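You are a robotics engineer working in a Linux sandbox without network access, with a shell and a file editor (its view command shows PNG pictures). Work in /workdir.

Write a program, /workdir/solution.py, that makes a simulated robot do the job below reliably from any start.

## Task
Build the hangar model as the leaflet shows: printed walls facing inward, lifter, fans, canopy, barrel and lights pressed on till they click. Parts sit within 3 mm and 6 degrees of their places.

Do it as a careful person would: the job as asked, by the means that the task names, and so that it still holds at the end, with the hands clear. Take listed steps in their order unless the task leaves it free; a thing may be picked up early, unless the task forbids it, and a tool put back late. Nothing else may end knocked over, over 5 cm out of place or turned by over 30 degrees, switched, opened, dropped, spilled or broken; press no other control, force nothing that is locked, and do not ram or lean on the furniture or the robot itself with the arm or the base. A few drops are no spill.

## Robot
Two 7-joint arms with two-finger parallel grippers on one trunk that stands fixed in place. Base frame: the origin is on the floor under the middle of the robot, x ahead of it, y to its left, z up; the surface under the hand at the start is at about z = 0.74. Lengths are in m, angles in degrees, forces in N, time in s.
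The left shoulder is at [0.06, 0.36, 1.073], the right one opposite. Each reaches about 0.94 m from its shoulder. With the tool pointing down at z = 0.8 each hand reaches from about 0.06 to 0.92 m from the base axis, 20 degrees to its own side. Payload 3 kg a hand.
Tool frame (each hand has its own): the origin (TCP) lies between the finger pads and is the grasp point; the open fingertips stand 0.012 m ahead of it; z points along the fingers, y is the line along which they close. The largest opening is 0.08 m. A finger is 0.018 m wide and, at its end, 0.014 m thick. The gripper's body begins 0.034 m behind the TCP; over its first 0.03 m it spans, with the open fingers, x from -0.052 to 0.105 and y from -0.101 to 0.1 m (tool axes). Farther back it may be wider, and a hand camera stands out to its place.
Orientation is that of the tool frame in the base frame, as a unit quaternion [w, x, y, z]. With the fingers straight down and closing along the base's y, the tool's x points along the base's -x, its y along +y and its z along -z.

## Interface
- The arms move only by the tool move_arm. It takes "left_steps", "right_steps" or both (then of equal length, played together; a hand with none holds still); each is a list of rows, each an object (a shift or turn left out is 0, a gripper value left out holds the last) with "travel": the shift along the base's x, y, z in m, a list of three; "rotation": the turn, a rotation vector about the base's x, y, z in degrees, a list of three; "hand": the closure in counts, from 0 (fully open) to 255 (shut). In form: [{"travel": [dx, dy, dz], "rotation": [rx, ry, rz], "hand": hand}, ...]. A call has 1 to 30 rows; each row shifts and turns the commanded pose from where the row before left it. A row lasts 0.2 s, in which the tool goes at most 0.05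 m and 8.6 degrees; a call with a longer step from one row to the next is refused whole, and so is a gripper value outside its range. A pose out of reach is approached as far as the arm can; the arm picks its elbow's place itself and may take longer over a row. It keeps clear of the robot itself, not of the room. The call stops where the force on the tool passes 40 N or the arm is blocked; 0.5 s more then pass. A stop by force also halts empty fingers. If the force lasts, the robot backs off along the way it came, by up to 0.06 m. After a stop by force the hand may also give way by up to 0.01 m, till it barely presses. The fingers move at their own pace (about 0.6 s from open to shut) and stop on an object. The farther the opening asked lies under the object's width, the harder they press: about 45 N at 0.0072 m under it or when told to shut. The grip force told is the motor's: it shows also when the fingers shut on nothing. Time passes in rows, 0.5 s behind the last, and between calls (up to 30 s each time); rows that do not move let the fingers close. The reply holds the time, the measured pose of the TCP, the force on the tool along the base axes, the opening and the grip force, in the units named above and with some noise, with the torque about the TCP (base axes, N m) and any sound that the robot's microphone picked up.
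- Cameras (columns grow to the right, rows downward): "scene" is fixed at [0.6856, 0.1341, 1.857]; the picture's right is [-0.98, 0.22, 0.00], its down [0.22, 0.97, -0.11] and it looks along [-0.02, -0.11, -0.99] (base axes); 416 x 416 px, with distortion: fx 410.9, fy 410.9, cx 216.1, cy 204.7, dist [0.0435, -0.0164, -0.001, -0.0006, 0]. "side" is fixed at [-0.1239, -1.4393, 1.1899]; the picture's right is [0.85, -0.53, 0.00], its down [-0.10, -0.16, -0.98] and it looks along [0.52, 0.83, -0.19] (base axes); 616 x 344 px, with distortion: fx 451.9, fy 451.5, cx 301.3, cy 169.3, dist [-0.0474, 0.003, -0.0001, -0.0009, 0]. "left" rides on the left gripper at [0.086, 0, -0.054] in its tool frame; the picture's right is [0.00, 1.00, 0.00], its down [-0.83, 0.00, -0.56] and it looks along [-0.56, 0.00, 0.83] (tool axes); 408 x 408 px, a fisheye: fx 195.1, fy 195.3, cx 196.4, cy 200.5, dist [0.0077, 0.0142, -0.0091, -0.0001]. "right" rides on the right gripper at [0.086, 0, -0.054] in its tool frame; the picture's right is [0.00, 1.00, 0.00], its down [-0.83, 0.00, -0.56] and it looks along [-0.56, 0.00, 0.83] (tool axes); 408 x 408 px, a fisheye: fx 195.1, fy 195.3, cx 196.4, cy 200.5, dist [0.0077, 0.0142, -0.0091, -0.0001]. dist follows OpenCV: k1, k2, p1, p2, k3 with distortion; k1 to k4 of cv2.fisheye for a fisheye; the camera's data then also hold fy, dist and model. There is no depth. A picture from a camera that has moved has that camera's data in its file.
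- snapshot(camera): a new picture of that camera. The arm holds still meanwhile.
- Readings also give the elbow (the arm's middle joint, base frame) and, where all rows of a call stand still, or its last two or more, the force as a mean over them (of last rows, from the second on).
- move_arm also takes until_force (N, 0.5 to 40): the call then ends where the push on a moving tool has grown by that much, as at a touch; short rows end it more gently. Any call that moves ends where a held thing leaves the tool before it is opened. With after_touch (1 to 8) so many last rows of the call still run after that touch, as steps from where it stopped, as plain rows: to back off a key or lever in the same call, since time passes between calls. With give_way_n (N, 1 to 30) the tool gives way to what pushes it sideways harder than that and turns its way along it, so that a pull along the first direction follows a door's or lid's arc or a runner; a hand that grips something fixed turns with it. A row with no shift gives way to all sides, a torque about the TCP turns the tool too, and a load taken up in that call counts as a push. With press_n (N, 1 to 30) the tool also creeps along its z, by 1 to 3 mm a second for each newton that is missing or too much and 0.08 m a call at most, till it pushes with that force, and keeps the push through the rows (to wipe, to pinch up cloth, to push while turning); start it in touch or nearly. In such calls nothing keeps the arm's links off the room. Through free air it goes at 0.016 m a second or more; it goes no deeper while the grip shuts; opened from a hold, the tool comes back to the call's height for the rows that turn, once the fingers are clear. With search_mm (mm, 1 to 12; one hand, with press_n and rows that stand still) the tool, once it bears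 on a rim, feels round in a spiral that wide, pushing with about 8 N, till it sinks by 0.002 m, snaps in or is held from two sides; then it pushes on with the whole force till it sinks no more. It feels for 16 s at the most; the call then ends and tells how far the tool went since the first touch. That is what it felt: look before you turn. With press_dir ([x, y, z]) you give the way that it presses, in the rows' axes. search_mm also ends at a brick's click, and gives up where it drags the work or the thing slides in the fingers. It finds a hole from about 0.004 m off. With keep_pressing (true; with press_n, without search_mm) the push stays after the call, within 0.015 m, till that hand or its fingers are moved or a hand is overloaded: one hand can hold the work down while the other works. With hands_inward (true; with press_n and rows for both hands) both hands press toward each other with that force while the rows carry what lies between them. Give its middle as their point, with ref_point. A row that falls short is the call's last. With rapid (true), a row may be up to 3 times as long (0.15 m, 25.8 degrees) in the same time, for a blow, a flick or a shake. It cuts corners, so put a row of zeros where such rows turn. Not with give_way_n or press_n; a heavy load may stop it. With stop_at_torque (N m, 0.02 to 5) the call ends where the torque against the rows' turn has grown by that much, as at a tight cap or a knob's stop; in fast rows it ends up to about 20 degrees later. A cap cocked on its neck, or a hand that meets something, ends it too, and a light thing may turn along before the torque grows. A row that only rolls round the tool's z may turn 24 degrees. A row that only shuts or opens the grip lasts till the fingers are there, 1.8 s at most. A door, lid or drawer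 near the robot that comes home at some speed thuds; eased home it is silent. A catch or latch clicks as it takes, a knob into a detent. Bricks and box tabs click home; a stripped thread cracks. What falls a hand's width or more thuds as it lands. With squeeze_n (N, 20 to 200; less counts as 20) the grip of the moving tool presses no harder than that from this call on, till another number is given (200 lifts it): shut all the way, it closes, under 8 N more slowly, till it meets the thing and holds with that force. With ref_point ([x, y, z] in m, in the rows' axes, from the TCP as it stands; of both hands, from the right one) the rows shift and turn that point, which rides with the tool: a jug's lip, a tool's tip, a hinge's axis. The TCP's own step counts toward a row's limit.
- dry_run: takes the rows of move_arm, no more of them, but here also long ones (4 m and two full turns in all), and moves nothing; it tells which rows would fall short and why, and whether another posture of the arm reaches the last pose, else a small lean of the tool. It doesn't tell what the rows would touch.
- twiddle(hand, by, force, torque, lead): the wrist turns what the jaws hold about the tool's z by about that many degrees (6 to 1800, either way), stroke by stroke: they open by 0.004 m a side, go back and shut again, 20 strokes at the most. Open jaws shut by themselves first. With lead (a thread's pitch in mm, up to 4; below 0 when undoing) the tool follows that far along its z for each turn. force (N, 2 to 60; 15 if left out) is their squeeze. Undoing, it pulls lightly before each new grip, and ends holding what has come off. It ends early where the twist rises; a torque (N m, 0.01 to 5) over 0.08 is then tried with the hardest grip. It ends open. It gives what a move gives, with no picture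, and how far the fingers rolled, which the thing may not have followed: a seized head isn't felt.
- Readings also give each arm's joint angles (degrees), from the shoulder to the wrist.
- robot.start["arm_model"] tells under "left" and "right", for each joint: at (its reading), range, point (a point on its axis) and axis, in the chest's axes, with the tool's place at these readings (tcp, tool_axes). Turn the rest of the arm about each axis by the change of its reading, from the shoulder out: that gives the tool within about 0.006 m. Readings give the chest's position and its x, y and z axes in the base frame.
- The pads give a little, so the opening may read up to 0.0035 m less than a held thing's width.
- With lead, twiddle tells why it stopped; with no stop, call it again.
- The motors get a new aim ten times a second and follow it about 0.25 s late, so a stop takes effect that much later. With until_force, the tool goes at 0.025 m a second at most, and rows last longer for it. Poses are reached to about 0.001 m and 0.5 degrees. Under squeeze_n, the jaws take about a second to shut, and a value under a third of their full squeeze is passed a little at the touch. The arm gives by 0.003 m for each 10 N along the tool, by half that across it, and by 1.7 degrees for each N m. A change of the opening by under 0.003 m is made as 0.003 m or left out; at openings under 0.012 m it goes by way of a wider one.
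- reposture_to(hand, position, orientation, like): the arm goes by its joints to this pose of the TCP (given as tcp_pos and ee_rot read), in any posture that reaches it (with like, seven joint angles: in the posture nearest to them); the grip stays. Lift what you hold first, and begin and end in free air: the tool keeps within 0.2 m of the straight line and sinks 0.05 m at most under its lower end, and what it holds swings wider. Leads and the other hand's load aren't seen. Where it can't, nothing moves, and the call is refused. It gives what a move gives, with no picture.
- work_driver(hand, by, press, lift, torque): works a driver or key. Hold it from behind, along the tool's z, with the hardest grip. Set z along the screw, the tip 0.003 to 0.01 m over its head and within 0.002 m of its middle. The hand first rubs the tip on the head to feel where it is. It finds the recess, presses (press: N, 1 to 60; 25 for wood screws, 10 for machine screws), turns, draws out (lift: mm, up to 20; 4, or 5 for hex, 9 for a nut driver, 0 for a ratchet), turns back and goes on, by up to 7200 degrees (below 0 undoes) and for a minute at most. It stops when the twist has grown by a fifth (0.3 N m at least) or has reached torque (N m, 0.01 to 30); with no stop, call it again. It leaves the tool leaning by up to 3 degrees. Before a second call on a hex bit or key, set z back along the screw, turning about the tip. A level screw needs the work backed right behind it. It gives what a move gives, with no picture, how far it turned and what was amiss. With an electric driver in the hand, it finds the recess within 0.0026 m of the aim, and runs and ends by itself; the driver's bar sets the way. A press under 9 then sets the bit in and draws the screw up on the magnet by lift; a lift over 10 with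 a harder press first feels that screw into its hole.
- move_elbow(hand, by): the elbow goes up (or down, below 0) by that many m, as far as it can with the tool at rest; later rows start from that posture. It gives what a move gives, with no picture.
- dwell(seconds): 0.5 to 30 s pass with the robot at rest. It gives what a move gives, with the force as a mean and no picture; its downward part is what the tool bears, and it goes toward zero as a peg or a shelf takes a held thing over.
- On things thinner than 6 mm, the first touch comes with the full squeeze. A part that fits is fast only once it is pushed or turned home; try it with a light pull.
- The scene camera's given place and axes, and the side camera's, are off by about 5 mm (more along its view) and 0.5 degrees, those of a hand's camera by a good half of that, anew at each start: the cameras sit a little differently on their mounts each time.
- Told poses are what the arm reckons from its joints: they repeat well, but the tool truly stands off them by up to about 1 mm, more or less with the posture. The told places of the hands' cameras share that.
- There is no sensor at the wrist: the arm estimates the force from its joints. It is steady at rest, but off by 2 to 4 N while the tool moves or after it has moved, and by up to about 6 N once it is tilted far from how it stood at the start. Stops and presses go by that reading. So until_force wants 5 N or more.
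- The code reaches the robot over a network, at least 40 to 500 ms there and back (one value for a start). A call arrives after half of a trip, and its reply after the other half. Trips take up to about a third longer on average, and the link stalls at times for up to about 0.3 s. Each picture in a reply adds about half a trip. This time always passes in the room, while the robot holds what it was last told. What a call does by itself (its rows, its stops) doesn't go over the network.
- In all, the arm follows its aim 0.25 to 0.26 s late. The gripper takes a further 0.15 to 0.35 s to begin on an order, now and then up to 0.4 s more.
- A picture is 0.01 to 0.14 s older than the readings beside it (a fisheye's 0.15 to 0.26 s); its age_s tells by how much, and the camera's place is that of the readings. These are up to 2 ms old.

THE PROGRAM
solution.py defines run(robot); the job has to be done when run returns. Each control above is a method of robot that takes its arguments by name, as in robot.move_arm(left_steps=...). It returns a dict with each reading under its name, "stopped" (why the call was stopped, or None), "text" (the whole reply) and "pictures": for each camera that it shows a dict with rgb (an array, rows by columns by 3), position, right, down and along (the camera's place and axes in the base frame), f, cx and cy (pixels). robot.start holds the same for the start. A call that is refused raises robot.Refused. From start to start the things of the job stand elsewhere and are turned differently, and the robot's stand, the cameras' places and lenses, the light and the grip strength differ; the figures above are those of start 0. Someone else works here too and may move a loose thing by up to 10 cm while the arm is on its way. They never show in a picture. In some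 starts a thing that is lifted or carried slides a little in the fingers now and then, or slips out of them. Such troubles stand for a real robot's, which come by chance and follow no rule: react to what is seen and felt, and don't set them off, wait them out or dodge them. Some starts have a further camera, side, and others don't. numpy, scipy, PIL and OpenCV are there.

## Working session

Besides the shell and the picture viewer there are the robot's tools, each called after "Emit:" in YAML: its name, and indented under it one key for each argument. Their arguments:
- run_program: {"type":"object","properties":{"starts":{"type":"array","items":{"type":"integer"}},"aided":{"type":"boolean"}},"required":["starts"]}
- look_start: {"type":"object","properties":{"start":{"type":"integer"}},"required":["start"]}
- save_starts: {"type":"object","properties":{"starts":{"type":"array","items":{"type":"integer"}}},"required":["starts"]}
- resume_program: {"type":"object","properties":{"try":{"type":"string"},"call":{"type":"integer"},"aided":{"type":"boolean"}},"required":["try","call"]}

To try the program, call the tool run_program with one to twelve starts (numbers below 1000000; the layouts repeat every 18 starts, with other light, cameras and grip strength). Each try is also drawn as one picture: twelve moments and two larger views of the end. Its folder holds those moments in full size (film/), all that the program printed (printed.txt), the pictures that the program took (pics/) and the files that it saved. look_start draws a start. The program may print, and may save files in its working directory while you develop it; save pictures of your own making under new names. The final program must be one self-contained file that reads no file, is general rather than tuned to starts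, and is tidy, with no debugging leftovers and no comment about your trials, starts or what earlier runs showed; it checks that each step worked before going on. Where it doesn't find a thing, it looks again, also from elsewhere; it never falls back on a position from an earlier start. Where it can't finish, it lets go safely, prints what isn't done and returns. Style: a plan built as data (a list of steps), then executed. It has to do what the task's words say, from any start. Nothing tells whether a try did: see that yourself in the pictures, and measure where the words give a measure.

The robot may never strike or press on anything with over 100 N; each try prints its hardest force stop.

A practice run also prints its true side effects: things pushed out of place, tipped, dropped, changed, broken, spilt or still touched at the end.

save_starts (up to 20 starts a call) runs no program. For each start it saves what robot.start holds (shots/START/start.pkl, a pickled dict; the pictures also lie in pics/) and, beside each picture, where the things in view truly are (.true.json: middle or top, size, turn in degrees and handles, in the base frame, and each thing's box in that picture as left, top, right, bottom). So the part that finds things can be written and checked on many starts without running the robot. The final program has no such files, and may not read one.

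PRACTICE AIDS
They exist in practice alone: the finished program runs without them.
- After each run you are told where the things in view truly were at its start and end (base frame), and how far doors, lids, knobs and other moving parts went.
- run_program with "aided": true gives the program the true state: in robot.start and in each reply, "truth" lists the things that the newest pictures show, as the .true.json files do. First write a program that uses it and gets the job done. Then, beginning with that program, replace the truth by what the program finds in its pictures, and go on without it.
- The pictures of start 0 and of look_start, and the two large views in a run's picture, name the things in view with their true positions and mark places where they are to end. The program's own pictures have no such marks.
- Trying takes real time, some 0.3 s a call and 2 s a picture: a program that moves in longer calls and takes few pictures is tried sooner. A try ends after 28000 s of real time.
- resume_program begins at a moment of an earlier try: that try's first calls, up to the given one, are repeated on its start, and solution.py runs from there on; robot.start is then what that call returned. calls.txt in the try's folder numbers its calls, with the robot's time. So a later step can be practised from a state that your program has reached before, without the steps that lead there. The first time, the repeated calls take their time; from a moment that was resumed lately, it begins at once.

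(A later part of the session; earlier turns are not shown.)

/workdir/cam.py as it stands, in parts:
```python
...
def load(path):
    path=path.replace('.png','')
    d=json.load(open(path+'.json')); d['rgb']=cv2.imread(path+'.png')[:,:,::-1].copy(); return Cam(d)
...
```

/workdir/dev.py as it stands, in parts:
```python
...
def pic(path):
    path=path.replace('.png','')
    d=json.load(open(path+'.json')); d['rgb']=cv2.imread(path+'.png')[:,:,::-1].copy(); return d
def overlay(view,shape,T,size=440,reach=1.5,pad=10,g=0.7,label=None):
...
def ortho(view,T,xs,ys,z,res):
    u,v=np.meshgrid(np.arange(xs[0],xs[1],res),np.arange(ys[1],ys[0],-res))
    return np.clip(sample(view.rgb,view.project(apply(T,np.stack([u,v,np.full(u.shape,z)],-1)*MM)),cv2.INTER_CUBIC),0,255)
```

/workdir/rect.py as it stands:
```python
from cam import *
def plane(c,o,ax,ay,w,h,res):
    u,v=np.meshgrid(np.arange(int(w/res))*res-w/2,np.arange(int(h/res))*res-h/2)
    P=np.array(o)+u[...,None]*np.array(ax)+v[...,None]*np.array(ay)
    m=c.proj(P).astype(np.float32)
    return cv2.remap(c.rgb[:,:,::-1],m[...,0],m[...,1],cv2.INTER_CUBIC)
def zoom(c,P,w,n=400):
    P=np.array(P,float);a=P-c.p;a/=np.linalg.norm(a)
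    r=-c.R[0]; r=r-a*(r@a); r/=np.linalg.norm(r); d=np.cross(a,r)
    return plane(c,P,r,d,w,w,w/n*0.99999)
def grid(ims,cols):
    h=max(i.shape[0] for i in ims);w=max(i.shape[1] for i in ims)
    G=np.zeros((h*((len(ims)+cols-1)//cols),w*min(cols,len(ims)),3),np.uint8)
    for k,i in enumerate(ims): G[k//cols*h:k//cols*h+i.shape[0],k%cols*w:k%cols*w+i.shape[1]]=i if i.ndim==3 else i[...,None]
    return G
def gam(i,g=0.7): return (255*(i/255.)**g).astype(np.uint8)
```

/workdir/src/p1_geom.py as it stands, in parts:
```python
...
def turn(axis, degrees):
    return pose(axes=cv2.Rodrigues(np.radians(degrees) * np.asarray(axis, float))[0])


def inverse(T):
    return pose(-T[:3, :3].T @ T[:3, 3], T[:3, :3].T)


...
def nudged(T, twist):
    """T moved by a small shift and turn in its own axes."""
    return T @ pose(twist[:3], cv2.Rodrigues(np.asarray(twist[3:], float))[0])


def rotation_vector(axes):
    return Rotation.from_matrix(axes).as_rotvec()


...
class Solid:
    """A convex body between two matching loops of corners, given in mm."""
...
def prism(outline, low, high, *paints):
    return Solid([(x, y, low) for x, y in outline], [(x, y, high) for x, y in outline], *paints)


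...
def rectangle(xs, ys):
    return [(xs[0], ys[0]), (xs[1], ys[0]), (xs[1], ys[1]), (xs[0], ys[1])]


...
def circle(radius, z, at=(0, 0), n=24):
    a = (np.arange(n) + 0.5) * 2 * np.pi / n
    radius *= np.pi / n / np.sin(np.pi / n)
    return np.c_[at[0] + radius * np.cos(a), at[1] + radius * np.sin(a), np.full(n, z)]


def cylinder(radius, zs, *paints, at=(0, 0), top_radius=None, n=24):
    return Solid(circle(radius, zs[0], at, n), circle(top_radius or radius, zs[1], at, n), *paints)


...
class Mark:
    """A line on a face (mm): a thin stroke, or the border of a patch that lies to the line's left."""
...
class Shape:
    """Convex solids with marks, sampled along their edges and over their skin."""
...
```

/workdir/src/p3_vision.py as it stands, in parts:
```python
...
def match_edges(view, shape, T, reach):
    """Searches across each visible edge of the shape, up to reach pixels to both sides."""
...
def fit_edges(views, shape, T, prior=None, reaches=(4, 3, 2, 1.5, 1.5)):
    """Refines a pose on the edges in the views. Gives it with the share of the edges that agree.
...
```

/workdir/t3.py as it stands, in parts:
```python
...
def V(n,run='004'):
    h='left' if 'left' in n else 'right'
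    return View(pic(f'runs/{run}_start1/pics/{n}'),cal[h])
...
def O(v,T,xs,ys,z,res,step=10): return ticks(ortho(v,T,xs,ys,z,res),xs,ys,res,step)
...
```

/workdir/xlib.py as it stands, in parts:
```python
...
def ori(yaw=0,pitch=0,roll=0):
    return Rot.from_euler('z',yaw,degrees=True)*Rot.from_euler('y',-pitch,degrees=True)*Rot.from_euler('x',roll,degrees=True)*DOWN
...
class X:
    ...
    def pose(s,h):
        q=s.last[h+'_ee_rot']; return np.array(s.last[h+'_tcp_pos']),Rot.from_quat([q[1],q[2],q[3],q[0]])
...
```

Emit:
run_program:
  starts: [1]
  aided: true

```text
start 1: the program ran to its end; ended at 211 s after 120 calls; force stops 2, the hardest at 70 N; side effects: none; picture: runs/006_start1/film.png
truly, at the start (base frame, m): grooved pillar middle [0.662, 0.105, 0.785], turned 86.0 degrees; grooved pillar middle [0.543, -0.079, 0.785], turned 163.0 degrees; grooved pillar middle [0.592, 0.28, 0.785], turned -16.0 degrees; grooved pillar middle [0.722, 0.264, 0.785], turned -52.0 degrees; door wall panel middle [0.646, 0.185, 0.79], turned -90.0 degrees; pipe wall panel middle [0.698, 0.185, 0.79], turned -90.0 degrees; window wall panel middle [0.75, 0.185, 0.79], turned -90.0 degrees; corner rail middle [0.735, -0.365, 0.755], turned -90.0 degrees; warning light middle [0.641, -0.288, 0.76], turned -86.0 degrees; warning light middle [0.576, -0.441, 0.76], turned -121.0 degrees; lifter hull middle [0.561, -0.297, 0.763], turned 29.0 degrees; cockpit canopy middle [0.652, -0.235, 0.757], turned 172.0 degrees; fuel barrel middle [0.703, -0.44, 0.765], turned -90.0 degrees; lift fan middle [0.604, -0.5, 0.747], turned -67.0 degrees; lift fan middle [0.706, -0.502, 0.746], turned 170.0 degrees; slotted wall holder middle [0.698, 0.185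, 0.76], turned -90.0 degrees
truly, at the end (base frame, m): grooved pillar middle [0.662, 0.105, 0.785], turned 86.0 degrees; grooved pillar middle [0.543, -0.079, 0.785], turned 163.0 degrees; grooved pillar middle [0.592, 0.28, 0.785], turned -16.0 degrees; grooved pillar middle [0.722, 0.264, 0.785], turned -52.0 degrees; door wall panel middle [0.646, 0.185, 0.79], turned -90.0 degrees; pipe wall panel middle [0.698, 0.185, 0.79], turned -90.0 degrees; window wall panel middle [0.75, 0.185, 0.79], turned -90.0 degrees; corner rail middle [0.727, -0.365, 0.755], turned -92.0 degrees; warning light middle [0.641, -0.289, 0.76], turned -85.0 degrees; warning light middle [0.576, -0.441, 0.76], turned -121.0 degrees; lifter hull middle [0.562, -0.297, 0.763], turned 29.0 degrees; cockpit canopy middle [0.652, -0.235, 0.757], turned 172.0 degrees; fuel barrel middle [0.704, -0.441, 0.765], turned -90.0 degrees; lift fan middle [0.604, -0.5, 0.747], turned -67.0 degrees; lift fan middle [0.705, -0.502, 0.746], turned 169.0 degrees; hangar base middle [0.663, -0.09, 0.802], turned -90.0 degrees
[ 0.7035 -0.4406  0.7761] F [1.4, -1.5, -1.1] op 0.055 {'stopped': None, 'clock': 79.1}
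go right [ 0.706 -0.502  0.754] err [0.6 0.2 7.7] 0.58 F [-6.5, 0.1, 16.4] stop None t 90.1
raw {'hand': 255} 1 {} moved [1.5 0.1 0.2] [-0.23  0.   -0.11] at [ 0.7081 -0.5017  0.7619] F [-3.2, -0.4, 14.8] op 0.0194 {'stopped': None, 'clock': 92.3}
go right [ 0.706 -0.502  0.92 ] err [-2.4 -0.2 -7.5] 0.54 F [-0.4, -2.3, -1.2] stop None t 94.3
go right [ 0.706  -0.502   0.7545] err [1.  0.9 7.4] 0.11 F [1.6, -2.7, 2.0] stop stopped in row 10 (right hand): the force on the tool passed its limit at 70 N (the readings are from after the stop); the commanded pose is now the measured one t 113.9
raw {'hand': 80} 1 {} moved [-0.2 -0.2  0. ] [0. 0. 0.] at [ 0.7068 -0.5013  0.7619] F [0.2, -1.3, -0.1] op 0.0543 {'stopped': None, 'clock': 115.3, 'stops so far': '1, the hardest at 70 N'}
go right [ 0.641 -0.288  0.764] err [0.3 0.7 7.1] 1.39 F [-7.2, -3.3, 16.4] stop None t 125.3
raw {'hand': 255} 1 {} moved [ 3.2 -0.2  0.4] [-0.08  0.08 -0.08] at [ 0.6445 -0.2875  0.7715] F [2.6, -1.8, 14.5] op 0.0156 {'stopped': None, 'clock': 127.3, 'stops so far': '1, the hardest at 70 N'}
go right [ 0.641 -0.288  0.92 ] err [-4.4  0.2 -7.9] 1.06 F [0.1, -0.2, -0.8] stop None t 129.3
go right [ 0.641  -0.288   0.7645] err [0.6 0.  7.1] 0.4 F [0.1, -0.7, -2.1] stop stopped in row 9 (right hand): the force on the tool passed its limit at 63 N (the readings are from after the stop); the commanded pose is now the measured one t 145.4
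raw {'hand': 80} 1 {} moved [ 0.1 -0.1  0. ] [-0.   -0.16  0.  ] at [ 0.6417 -0.2881  0.7716] F [0.8, -1.8, -1.4] op 0.0548 {'stopped': None, 'clock': 146.8, 'stops so far': '2, the hardest at 70 N'}
raw {'hand': 255} 1 {} moved [-0.1  0.   0.1] [0. 0. 0.] at [ 0.6517 -0.2348  0.7643] F [-0.8, -1.8, -1.6] op 0.0255 {'stopped': None, 'clock': 156.6, 'stops so far': '2, the hardest at 70 N'}
raw {'hand': 80} 1 {} moved [0.  0.1 0. ] [-0.29  0.51  0.  ] at [ 0.6516 -0.2347  0.7648] F [1.0, -0.6, -1.8] op 0.0546 {'stopped': None, 'clock': 176.3, 'stops so far': '2, the hardest at 70 N'}
raw {'hand': 255} 1 {} moved [ 0.  -0.1  0.1] [0. 0. 0.] at [ 0.5605 -0.297   0.7704] F [-2.5, -0.8, 3.8] op 0.0312 {'stopped': None, 'clock': 187.7, 'stops so far': '2, the hardest at 70 N'}
raw {'hand': 80} 1 {} moved [ 0.  -0.2  0. ] [-0.28  0.16  0.  ] at [ 0.5614 -0.2968  0.7708] F [-0.5, -1.8, -1.0] op 0.0552 {'stopped': None, 'clock': 209.1, 'stops so far': '2, the hardest at 70 N'}
```

```bash
cd /workdir
ls runs/006_start1/pics/*.png | xargs -n1 basename | tr '\n' ' '; cat > t5.py <<'E'
from t3 import *
import rect
fs=sorted(glob.glob('runs/006_start1/pics/*left.png'))[1:]
ims=[];W=[.06,.045,.045,.045,.125]
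for k in (0,1):
  for j in range(5):
    P=[.55,-.12+.003,.96-.008] if k==0 else [.55,-.09+.018,.96-.002]
    ims.append(gam(rect.zoom(rect.load(fs[2*j+k]),P,W[j],360)))
cv2.imwrite('v/a.png',grid(ims,5))
E
python3 t5.py
```

```text
000_left.png 000_right.png 000_scene.png 000_side.png 004_right.png 006_right.png 009_right.png 011_right.png 014_right.png 016_right.png 018_right.png 021_right.png 023_right.png 026_right.png 030_left.png 033_right.png 036_right.png 039_right.png 043_left.png 046_left.png 053_right.png 061_left.png 064_right.png 067_right.png 070_right.png 074_left.png 077_left.png 087_right.png 090_right.png 093_right.png 097_left.png 099_left.png 109_right.png 111_right.png 115_right.png 118_left.png 120_left.png 130_right.png 132_right.png 135_right.png 139_left.png 141_left.png 
```

View /workdir/v/a.png

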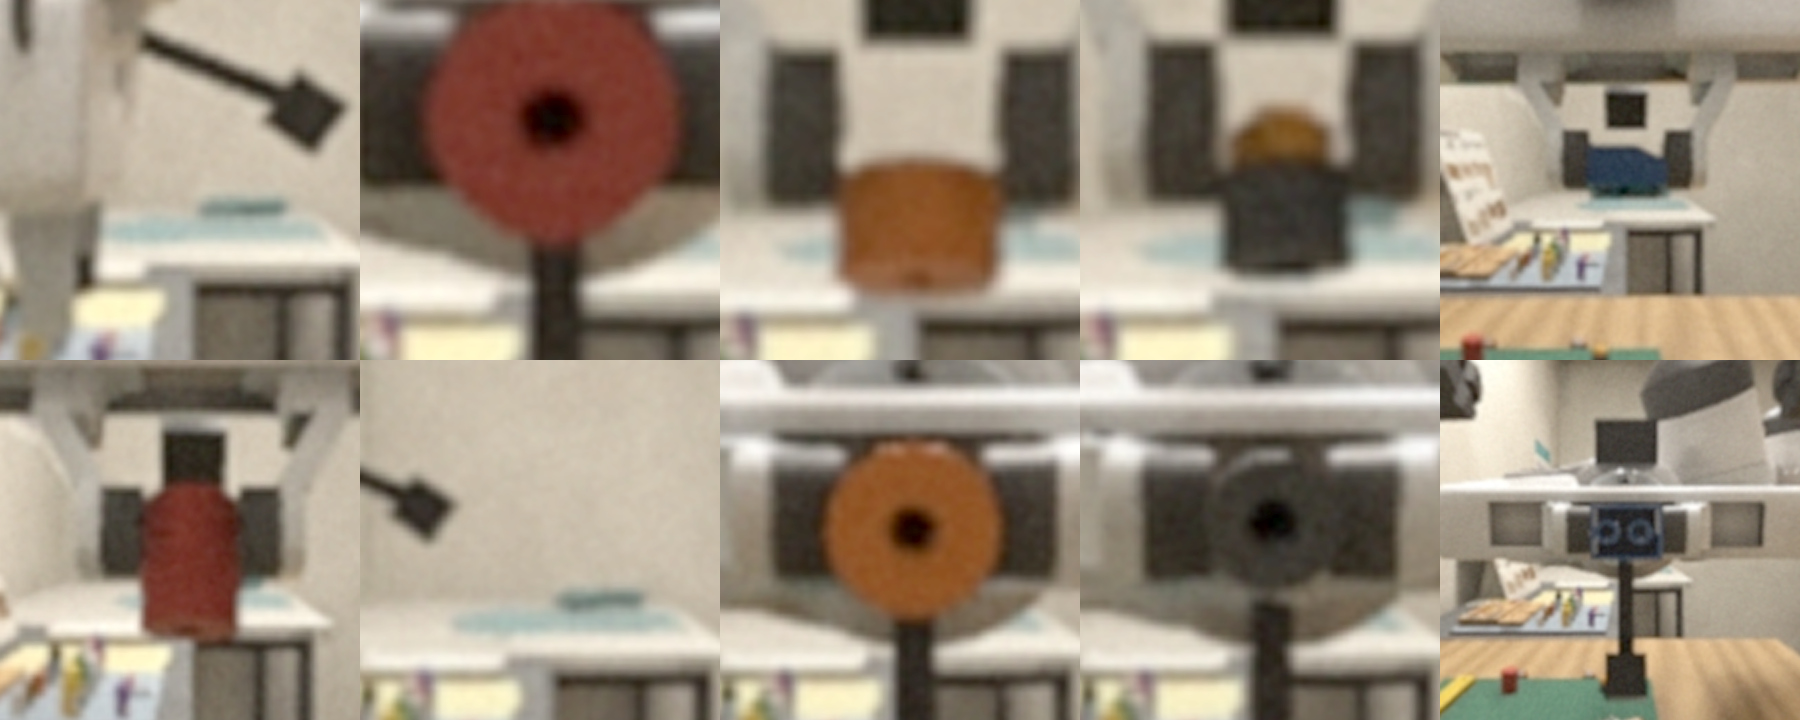

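```bash
cd /workdir; cat > t5.py <<'E'
from t3 import *
from xlib import ori
A=pose((.55,-.12,.96),ori(90,20).as_matrix()); B=pose((.55,-.09,.96),ori(90,85).as_matrix())
side=pose(axes=np.array([[0,-1,0],[0,0,-1],[1,0,0]]).T)@turn(Y,180)
ims=[O(V('118_left','006'),A@side,(-20,20),(-22,12),10,.09,5),O(V('120_left','006'),B,(-17,17),(-17,17),14,.09,5),O(V('097_left','006'),A@side,(-17,17),(-28,6),0,.09,5),O(V('043_left','006'),A@side,(-20,20),(-30,10),0,.105,5)]
ims2=[O(V('141_left','006'),B,(-45,45),(-60,60),20,.22),O(V('139_left','006'),A@side,(-60,60),(-40,20),-19,.2)]
T=pose((.652,-.235,.75))@turn(Z,172)
ims2+=[O(V('021_right','006'),T@turn(X,90),(-20,20),(-5,30),-10,.11,5),O(V('115_right','006'),V('115_right','006').pose@pose((0,.04,.1))@turn(Y,180),(-25,25),(-30,20),0,.13,50)]
pad=lambda L:np.hstack([np.pad(i,((0,max(j.shape[0] for j in L)-i.shape[0]),(0,0),(0,0))) for i in L])
cv2.imwrite('v/a.png',grid([pad(ims2),pad(ims)],1)[:930])
E
python3 t5.py
```

```text
(no output)
```

View /workdir/v/a.png

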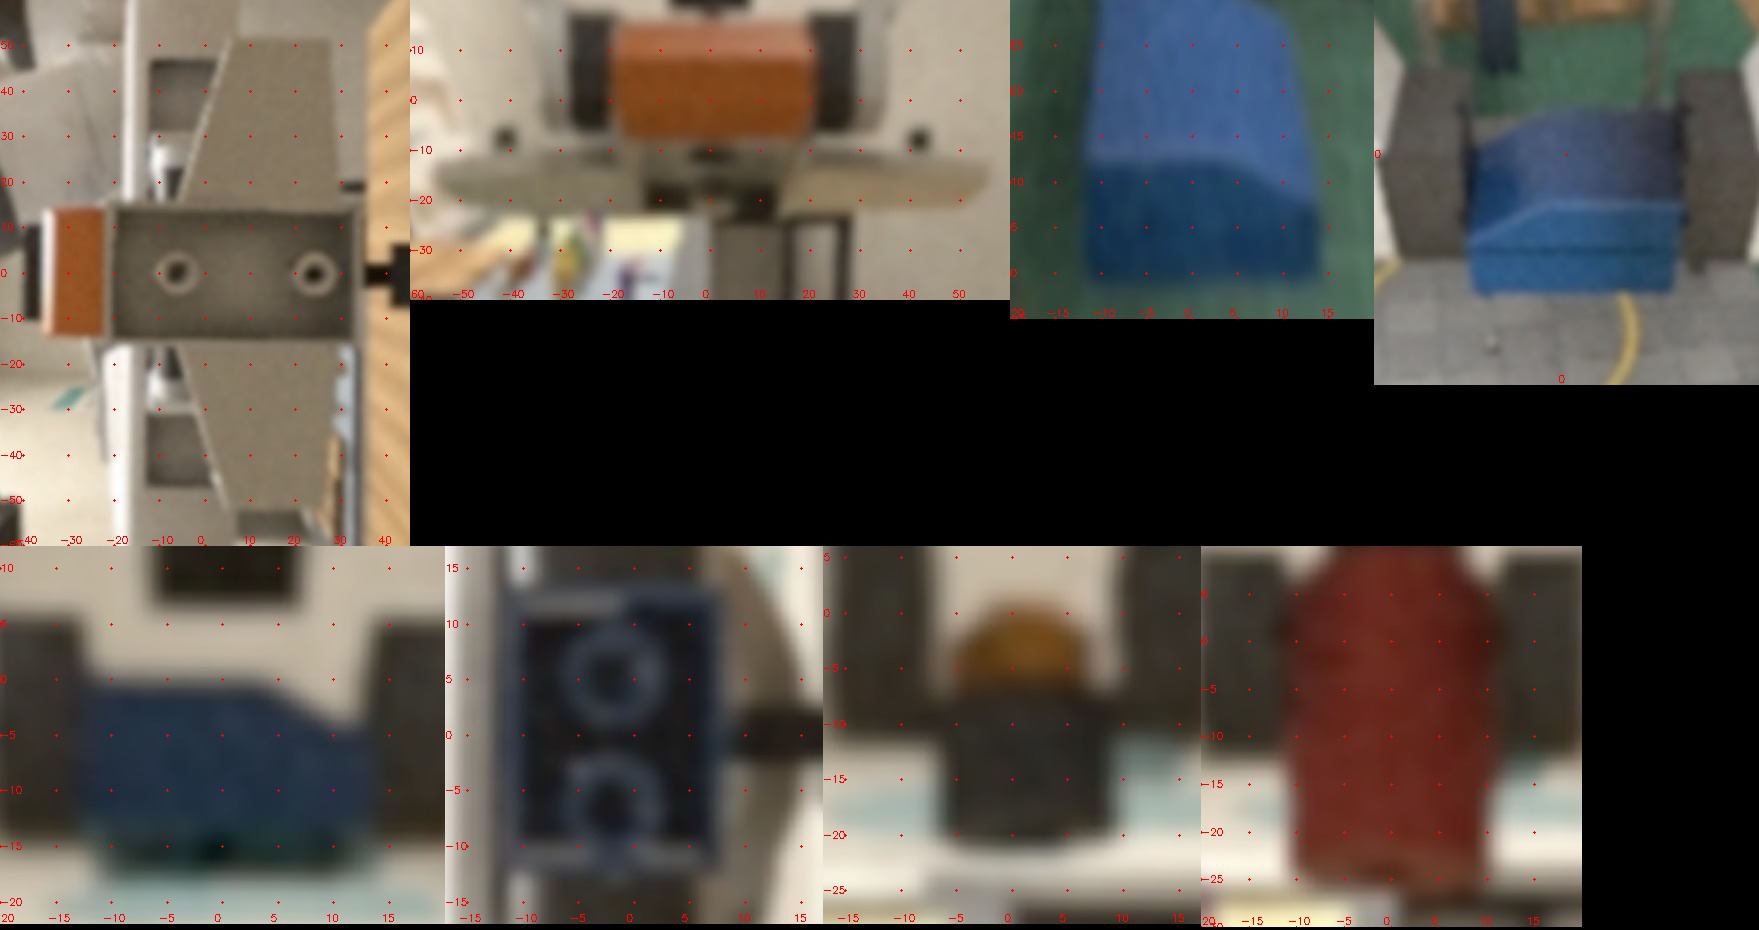

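```bash
cd /workdir; grep -E "TRUTH|'hand': 255" runs/006_start1/printed.txt | cut -c1-220 | head -2; cat > pfit.py <<'E'
from t3 import *
def pfit(make,q,groups,iters=6,sig=1.0,prior=None):
    q=np.array(q,float); q0=q.copy(); Ts=[T for vs,T in groups]
    for it in range(iters):
        S=make(*q); dS=[]
        for e in np.eye(len(q)):
            for eps in (1e-4,-1e-4):
                E=make(*(q+eps*e)).edge
                if E.shape==S.edge.shape: dS.append((E-S.edge)/eps); break
            else: dS.append(0*S.edge)
        dS=np.array(dS); n=len(q)+6*len(Ts); H=np.eye(n)*1e-3; b=np.zeros(n); H[:len(q),:len(q)]+=np.eye(len(q))/sig**2; b[:len(q)]=(q0-q)/sig**2; sh=[]
        for g,(vs,_) in enumerate(groups):
            Ts[g],s=fit_edges(vs,S,Ts[g],prior,(3,2,1.5) if it==0 else (1.5,)); sh.append(round(float(s),2))
            for v in vs:
                m=match_edges(v,S,Ts[g],2 if it<3 else 1.5)
                if not m: continue
                J=np.zeros((len(m.index),n)); J[:,:len(q)]=np.einsum('knj,nj->nk',dS[:,m.index],m.slopes[:,:3]); J[:,len(q)+6*g:len(q)+6*g+6]=m.slopes
                w=m.weights*m.lengths/(1+(m.offsets/(1.5 if it<3 else .8))**2)**2
                H+=J.T@(J*w[:,None]); b+=J.T@(w*m.offsets)
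        x=np.linalg.solve(H,b); q+=x[:len(q)]; Ts=[nudged(T,x[len(q)+6*g:len(q)+6*g+6]) for g,T in enumerate(Ts)]
    print(make.__name__,dict(zip(make.__code__.co_varnames,q.round(2).tolist())),sh,[(T[:3,3].round(4).tolist(),np.degrees(rotation_vector(T[:3,:3])).round(1).tolist()) for T in Ts])
    return make(*q),Ts
E
cat > t6.py <<'E'
from pfit import *
FING=Shape([box((-10,10),(s*25,s*66),(-34,12)) for s in (1,-1)]+[box((-22,22),(-101,101),(-108,-34))],spacing=20,grain=50)
MOUNT=pose((.087,0,-.0538),np.array([[0,1,0],[-.8268,0,-.5624],[-.5624,0,.8268]]).T)
def W(n,run='004'):
    v=V(n,run); v.covers=[(FING,v.told@inverse(MOUNT))]; return v
def hull(w,f,h,nx,nz0,nz1,nw,nb,wt,wr0,wr1,wf0,wf1,wy,s0,sp,sw,sy,nt):
    wings=[prism([(wr0,s*w),(wf0,s*w),(wf1,s*wy),(wr1,s*wy)],0,wt) for s in (1,-1)]
    nose=Solid([(f,-w,nb),(f,w,nb),(f,w,nt),(f,-w,nt)],[(nx,-nw,nz0),(nx,nw,nz0),(nx,nw,nz1),(nx,-nw,nz1)])
    marks=[Mark([(x,y,h) for x,y in rectangle((s0+k*sp,s0+k*sp+sw),(-sy,sy))],(0,-.6,-1)) for k in range(3)]
    return Shape([box((-35.5,f),(-w,w),(0,h)),nose]+wings,marks,grain=20)
def canopy(l,w,h,z1,xb,xf,wt):
    return Shape([box((-l,l),(-w,w),(0,z1)),Solid([(x,y,z1) for x,y in rectangle((-l,l),(-w,w))],[(x,y,h) for x,y in rectangle((xb,xf),(-wt,wt))])],grain=20)
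def light(r,h1,r1,h2,r2,h): return Shape([cylinder(r,(0,h1)),cylinder(r1,(h1,h2)),cylinder(r1,(h2,h),top_radius=r2)],grain=20)
def barrel(r,h): return Shape([cylinder(r,(0,h))],grain=20)
def fan(r,h,r1): return Shape([cylinder(r,(0,h))],[Mark(circle(r1,h),(-1,0,1))],grain=20)
def pillar(a,g,d,b,h):
    S=[box(sorted((sx*g,sx*a)),sorted((sy*g,sy*a)),(0,h)) for sx in (1,-1) for sy in (1,-1)]+[box((-d,d),(-d,d),(0,h))]
    return Shape(S,[Mark([(x,y,h) for x,y in rectangle((-b,b),(-b,b))],(-1,-1,-1))],grain=20)
def wall(l,t,h): return Shape([box((-l,l),(-t,t),(0,h))],grain=20)
P=lambda x,y,z,a:pose((x,y,z))@turn(Z,a)
ims=[]
def do(mk,q,names,T,show=2):
    vs=[W(*n.split(':')) for n in names]; S,Ts=pfit(mk,q,[(vs,T)]); ims.extend(overlay(v,S,Ts[0],360) for v in vs[:show]); return S,Ts[0],vs
if __name__=='__main__':
  S,T,vs=do(hull,[16,20.5,20,35.3,4,12,14,0.1,5,-32,-30,3,-7,52,-33.5,6,3,11,19.5],['023_right:006','026_right:006','130_right:006','050_right','052_right','009_right:006','006_right:006','004_right:006','014_right:006'],P(.5605,-.297,.75,29),3)
  for v in vs: v.pose=inverse(fit_edges([v],S,T,None,(2,1.5))[0])@v.pose; v.covers=[]
  up=lambda z:(lambda T:np.r_[(T[2,3]-z*MM)/1e-5,rotation_vector(T[:3,:3])/1e-4])
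  for at in ((-17,40,5),(-17,-40,5),(-1.5,0,20),(10.5,0,20)):
    Tp,sh=fit_edges(vs[:5],Shape([cylinder(1.9,(0,6),n=12)],spacing=.5),pose(np.array(at)*MM),up(at[2]),(2,1.5,1.5,1)); print(Tp[:3,3]/MM,round(sh,2))
  do(canopy,[13,10,14,8,-12,3,9],['018_right:006','021_right:006','054_right','057_right','023_right:006'],P(.652,-.235,.75,172))
  do(light,[8.2,12,7,17,4,20],['054_right','018_right:006','057_right','021_right:006','023_right:006','050_right'],P(.641,-.288,.75,0))
  do(barrel,[10.6,30],['059_right','033_right:006','036_right:006','061_right'],P(.703,-.44,.75,0))
  do(fan,[10.3,12.6,8],['059_right','064_right:006','061_right'],P(.706,-.502,.74,0))
  do(pillar,[11,2.2,6.6,3.7,70],['030_left','033_left','037_left','040_left','042_left','020_left'],P(.662,.105,.75,86))
  do(wall,[40.5,1.5,68],['040_left','042_left','030_left','033_left','037_left'],P(.698,.185,.756,-90))
  cv2.imwrite('v/a.png',grid(ims,5))
E
python3 t6.py
```

```text
raw {'hand': 255} 1 {} moved [0. 0. 0.] [ 0.   -0.11  0.  ] at [ 0.703  -0.4398  0.7749] F [-1.2, -2.3, -1.7] op 0.0209 {'stopped': None, 'clock': 48.1}
TRUTH [('fuel barrel', [0.684, -0.04, 0.91], -90.0, 0, [0.895, 0.925]), ('hangar base', [0.663, -0.09, 0.802], -90.0, 0, [0.75, 0.855])]
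hull {'w': 15.81, 'f': 20.6, 'h': 19.51, 'nx': 35.45, 'nz0': 4.85, 'nz1': 13.38, 'nw': 13.81, 'nb': 0.76, 'wt': 4.36, 'wr0': -31.45, 'wr1': -28.43, 'wf0': 4.87, 'wf1': -6.24, 'wy': 52.03, 's0': -33.57, 'sp': 6.06, 'sw': 2.97, 'sy': 11.12, 'nt': 17.94} [0.68] [([0.5594, -0.2976, 0.7495], [-0.4, 0.8, 28.7])]
[-17.1536  40.4188   5.    ] 0.49
[-17.7336 -40.2559   5.0001] 0.46
[-2.4287  0.1737 20.0001] 0.47
[ 9.7251  0.2615 20.0001] 0.55
canopy {'l': 12.56, 'w': 10.15, 'h': 13.24, 'z1': 8.12, 'xb': -13.86, 'xf': 3.32, 'wt': 9.97} [0.65] [([0.6511, -0.234, 0.7493], [-1.9, -2.0, 172.1])]
light {'r': 8.09, 'h1': 13.21, 'r1': 7.22, 'h2': 17.28, 'r2': 4.15, 'h': 20.3} [0.58] [([0.6401, -0.2884, 0.7495], [-0.1, -0.0, 7.3])]
barrel {'r': 10.98, 'h': 28.69} [0.65] [([0.7015, -0.4397, 0.7503], [-0.3, 3.5, 14.7])]
fan {'r': 10.54, 'h': 12.11, 'r1': 8.11} [0.68] [([0.7057, -0.5013, 0.7406], [0.6, -2.5, -7.1])]
pillar {'a': 10.85, 'g': 1.94, 'd': 6.62, 'b': 3.63, 'h': 70.19} [0.63] [([0.6621, 0.1054, 0.751], [-0.2, -1.0, 86.0])]
wall {'l': 39.97, 't': 1.63, 'h': 68.86} [0.52] [([0.6978, 0.1852, 0.7558], [0.5, -0.2, -90.1])]
```

View /workdir/v/a.png

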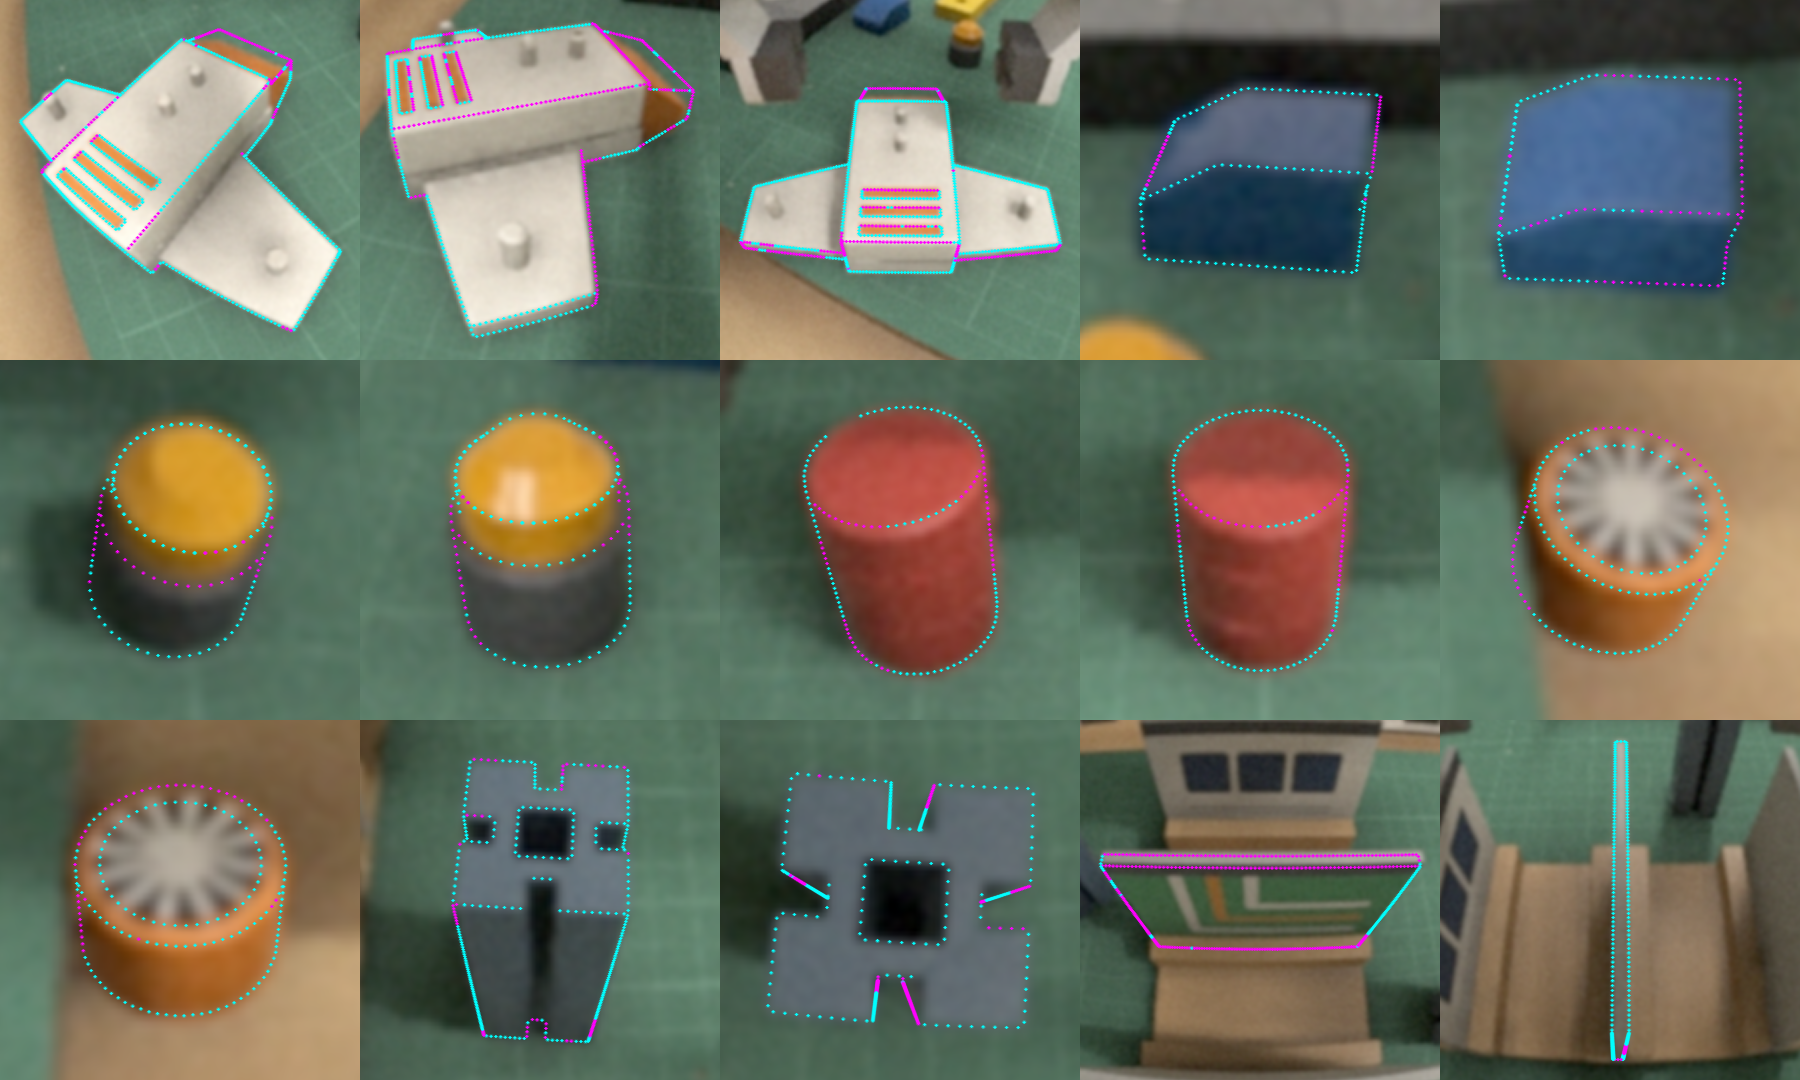

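```bash
cd /workdir
cat xlib.py > solution.py; cat >> solution.py <<'E'
class Y:
    def __init__(s,robot,h):
        s.r=robot;s.h=h;s.last=robot.start;s.cp,s.cR=s.meas()
    def meas(s):
        q=s.last[s.h+'_ee_rot']; return np.array(s.last[s.h+'_tcp_pos']),Rot.from_quat([q[1],q[2],q[3],q[0]])
    def go(s,p=None,R=None,hand=None,step=.045,still=0,say=None,**kw):
        p=s.cp if p is None else np.array(p,float); R=s.cR if R is None else R
        d=p-s.cp; rv=(R*s.cR.inv()).as_rotvec(degrees=True)
        n=int(max(1,np.ceil(np.linalg.norm(d)/step),np.ceil(np.linalg.norm(rv)/8)))
        rows=[dict(travel=list(d/n),rotation=list(rv/n)) for _ in range(n)]+[{} for _ in range(still)]
        if hand is not None: rows[0]['hand']=hand
        t0=s.last['clock']; o=s.last=s.r.move_arm(**{s.h+'_steps':rows},**kw); s.cp,s.cR=p,R
        if o['stopped'] or 'press_n' in kw: s.cp,s.cR=s.meas()
        extra={k:v for k,v in o.items() if not k.startswith(('left_','right_','chest','clock','stops so')) and 'allow a turn' not in k and k not in('text','truth','pictures') and v is not None}
        if say or (extra and not kw): print(say,((s.meas()[0]-p)*1000).round(1),'z',o[s.h+'_tcp_pos'][2],'F',o[s.h+'_ft_force'],'dt',round(o['clock']-t0,1),extra if not str(say).startswith('s') else '')
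def run(robot):
    y=Y(robot,'right')
    def tr(name):
        o=robot.snapshot(camera='right'); print('TRUTH',[(t['centre'],t['yaw'],t['tilt'],t['foot_top_z']) for t in o['truth'] if name in t['name'] or 'base' in t['name']])
    y.go([.703,-.44,.85],ori(),hand=130); y.go([.703,-.44,.775],step=.01); y.go(hand=255); y.go([.703,-.44,.92]); y.go([.683,-.04,.92]); y.go([.683,-.04,.80],step=.01,still=2,say='hover'); tr('barrel')
    for ax in (0,1):
        for d in (-3,-2.25,-1.5,-.75,0,.75,1.5,2.25,3):
            p=np.array([.6825,-.0395,.80]); p[ax]+=d/1000
            y.go(p,ori(),still=1); p2=p.copy(); p2[2]=.7925
            y.go(p2,step=.001,until_force=6,say=f's {ax} {d}'); y.go(p,step=.004)
    tr('barrel')
    y.go([.6825,-.0395+.0025,.80],ori(),still=1); y.go([.6825,-.0395+.0025,.79],step=.001,until_force=6,say='touch')
    y.go(still=10,press_n=15,search_mm=4,say='find'); tr('barrel')
    y.go(still=10,press_n=30,say='press'); tr('barrel')
    y.go(still=3,say='after')
    y.go(hand=130,say='open'); y.go(y.cp+[0,0,.05],step=.01,say='up'); tr('barrel')
E
```

```text
(no output)
```

Emit:
run_program:
  starts: [1]
  aided: true

```text
start 1: the program ran to its end; ended at 114 s after 72 calls; force stops 0; side effects: none; picture: runs/007_start1/film.png
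truly, at the start (base frame, m): grooved pillar middle [0.662, 0.105, 0.785], turned 86.0 degrees; grooved pillar middle [0.543, -0.079, 0.785], turned 163.0 degrees; grooved pillar middle [0.592, 0.28, 0.785], turned -16.0 degrees; grooved pillar middle [0.722, 0.264, 0.785], turned -52.0 degrees; door wall panel middle [0.646, 0.185, 0.79], turned -90.0 degrees; pipe wall panel middle [0.698, 0.185, 0.79], turned -90.0 degrees; window wall panel middle [0.75, 0.185, 0.79], turned -90.0 degrees; corner rail middle [0.735, -0.365, 0.755], turned -90.0 degrees; warning light middle [0.641, -0.288, 0.76], turned -86.0 degrees; warning light middle [0.576, -0.441, 0.76], turned -121.0 degrees; lifter hull middle [0.561, -0.297, 0.763], turned 29.0 degrees; cockpit canopy middle [0.652, -0.235, 0.757], turned 172.0 degrees; fuel barrel middle [0.703, -0.44, 0.765], turned -90.0 degrees; lift fan middle [0.604, -0.5, 0.747], turned -67.0 degrees; lift fan middle [0.706, -0.502, 0.746], turned 170.0 degrees; slotted wall holder middle [0.698, 0.185, 0.76], turned -90.0 degrees
truly, at the end (base frame, m): grooved pillar middle [0.662, 0.105, 0.785], turned 86.0 degrees; grooved pillar middle [0.543, -0.079, 0.785], turned 163.0 degrees; grooved pillar middle [0.592, 0.28, 0.785], turned -16.0 degrees; grooved pillar middle [0.722, 0.264, 0.785], turned -52.0 degrees; door wall panel middle [0.646, 0.185, 0.79], turned -90.0 degrees; pipe wall panel middle [0.698, 0.185, 0.79], turned -90.0 degrees; window wall panel middle [0.75, 0.185, 0.79], turned -90.0 degrees; corner rail middle [0.736, -0.365, 0.755], turned -90.0 degrees; warning light middle [0.641, -0.288, 0.76], turned -87.0 degrees; warning light middle [0.576, -0.441, 0.76], turned -121.0 degrees; lifter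 hull middle [0.561, -0.297, 0.763], turned 29.0 degrees; cockpit canopy middle [0.652, -0.235, 0.757], turned 172.0 degrees; fuel barrel middle [0.683, -0.04, 0.781], turned -96.0 degrees; lift fan middle [0.604, -0.5, 0.747], turned -67.0 degrees; lift fan middle [0.706, -0.502, 0.746], turned 170.0 degrees; hangar base middle [0.663, -0.09, 0.802], turned -90.0 degrees
, -1.3, -2.1] dt 1.8 
s 0 -1.5 [-0.2  0.   7.1] z 0.7996 F [-0.5, -3.4, -1.4] dt 2.1 
s 0 -0.75 [-0.3 -0.4  4.6] z 0.7971 F [1.4, -1.5, 0.7] dt 2.2 
s 0 0 [ 0.5 -0.3  5.5] z 0.798 F [0.5, -3.7, -1.2] dt 1.9 
s 0 0.75 [ 0.  -0.2  4.9] z 0.7974 F [0.4, -2.5, -1.8] dt 2.2 
s 0 1.5 [-1.  -0.3  4.8] z 0.7973 F [-1.8, -3.9, -2.9] dt 2.0 
s 0 2.25 [1.3 0.6 7.3] z 0.7998 F [1.7, -1.0, -3.4] dt 2.4 
s 0 3 [-0.8  0.2  6.9] z 0.7994 F [-0.7, -1.1, -1.8] dt 1.8 
s 1 -3 [0.  0.5 7.3] z 0.7998 F [1.2, -1.3, -2.1] dt 1.9 
s 1 -2.25 [ 0.3 -0.3  7.1] z 0.7996 F [0.0, -0.6, -0.1] dt 1.9 
s 1 -1.5 [0.5 1.5 4.5] z 0.797 F [1.5, 1.4, -0.3] dt 2.4 
s 1 -0.75 [-0.6 -1.3  7.2] z 0.7997 F [0.0, -0.7, -0.2] dt 1.8 
s 1 0 [ 0.3 -0.1  4.6] z 0.7971 F [-0.4, -2.7, -1.7] dt 2.2 
s 1 0.75 [-0.1 -0.6  4.6] z 0.7971 F [0.6, -2.0, 0.1] dt 2.4 
s 1 1.5 [-0.1  0.9  7.1] z 0.7996 F [-0.7, 0.8, 0.4] dt 2.0 
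s 1 2.25 [ 0.1 -0.8  6.7] z 0.7992 F [-0.9, -1.4, -1.5] dt 2.0 
s 1 3 [0.  0.6 7.3] z 0.7998 F [-1.9, -1.6, -0.6] dt 1.9 
TRUTH [([0.682, -0.037, 0.79], -95.0, 2, [0.774, 0.805]), ([0.663, -0.09, 0.802], -90.0, 0, [0.75, 0.855])]
touch [0.1 0.  9.6] z 0.7996 F [-1.3, 0.5, 1.0] dt 1.8 {'stopped': "stopped in row 5 (right hand): the force on the tool changed by as much as was asked; the commanded pose now lies on the row's line, as far along as the tool got", 'stopped in row 5 (right hand)': "the force on the tool changed by as much as was asked; the commanded pose now lies on the row's line, as far along as the tool got"}
find [ 0.  -2.2 -4.7] z 0.7949 F [0.2, -3.9, 0.4] dt 7.1 {'stopped': 'stopped in row 11 (right hand): it sank and bears again, or is held from two sides; the commanded pose is now the measured one', 'the right tool went since the first touch': [-0.0003, -0.0026, -0.0045], 'stopped in row 11 (right hand)': 'it sank and bears again, or is held from two sides; the commanded pose is now the measured one'}
TRUTH [([0.683, -0.04, 0.785], -95.0, 2, [0.77, 0.801]), ([0.663, -0.09, 0.802], -90.0, 0, [0.75, 0.855])]
press [ 0.8  0.  -4.2] z 0.7907 F [-11.6, -10.1, 29.7] dt 3.4 {'heard': 'snap'}
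TRUTH [([0.683, -0.04, 0.781], -96.0, 2, [0.766, 0.797]), ([0.663, -0.09, 0.802], -90.0, 0, [0.75, 0.855])]
after [0.2 0.1 0. ] z 0.7907 F [-11.0, -9.9, 29.6] dt 2.1 {}
open [0.2 0.1 0.2] z 0.7909 F [1.2, -2.8, 0.8] dt 2.3 {}
up [ -0.5  -0.3 -15.6] z 0.8251 F [1.8, -2.4, -0.9] dt 2.0 {}
TRUTH [([0.683, -0.04, 0.781], -96.0, 2, [0.766, 0.797]), ([0.663, -0.09, 0.802], -90.0, 0, [0.75, 0.855])]
```

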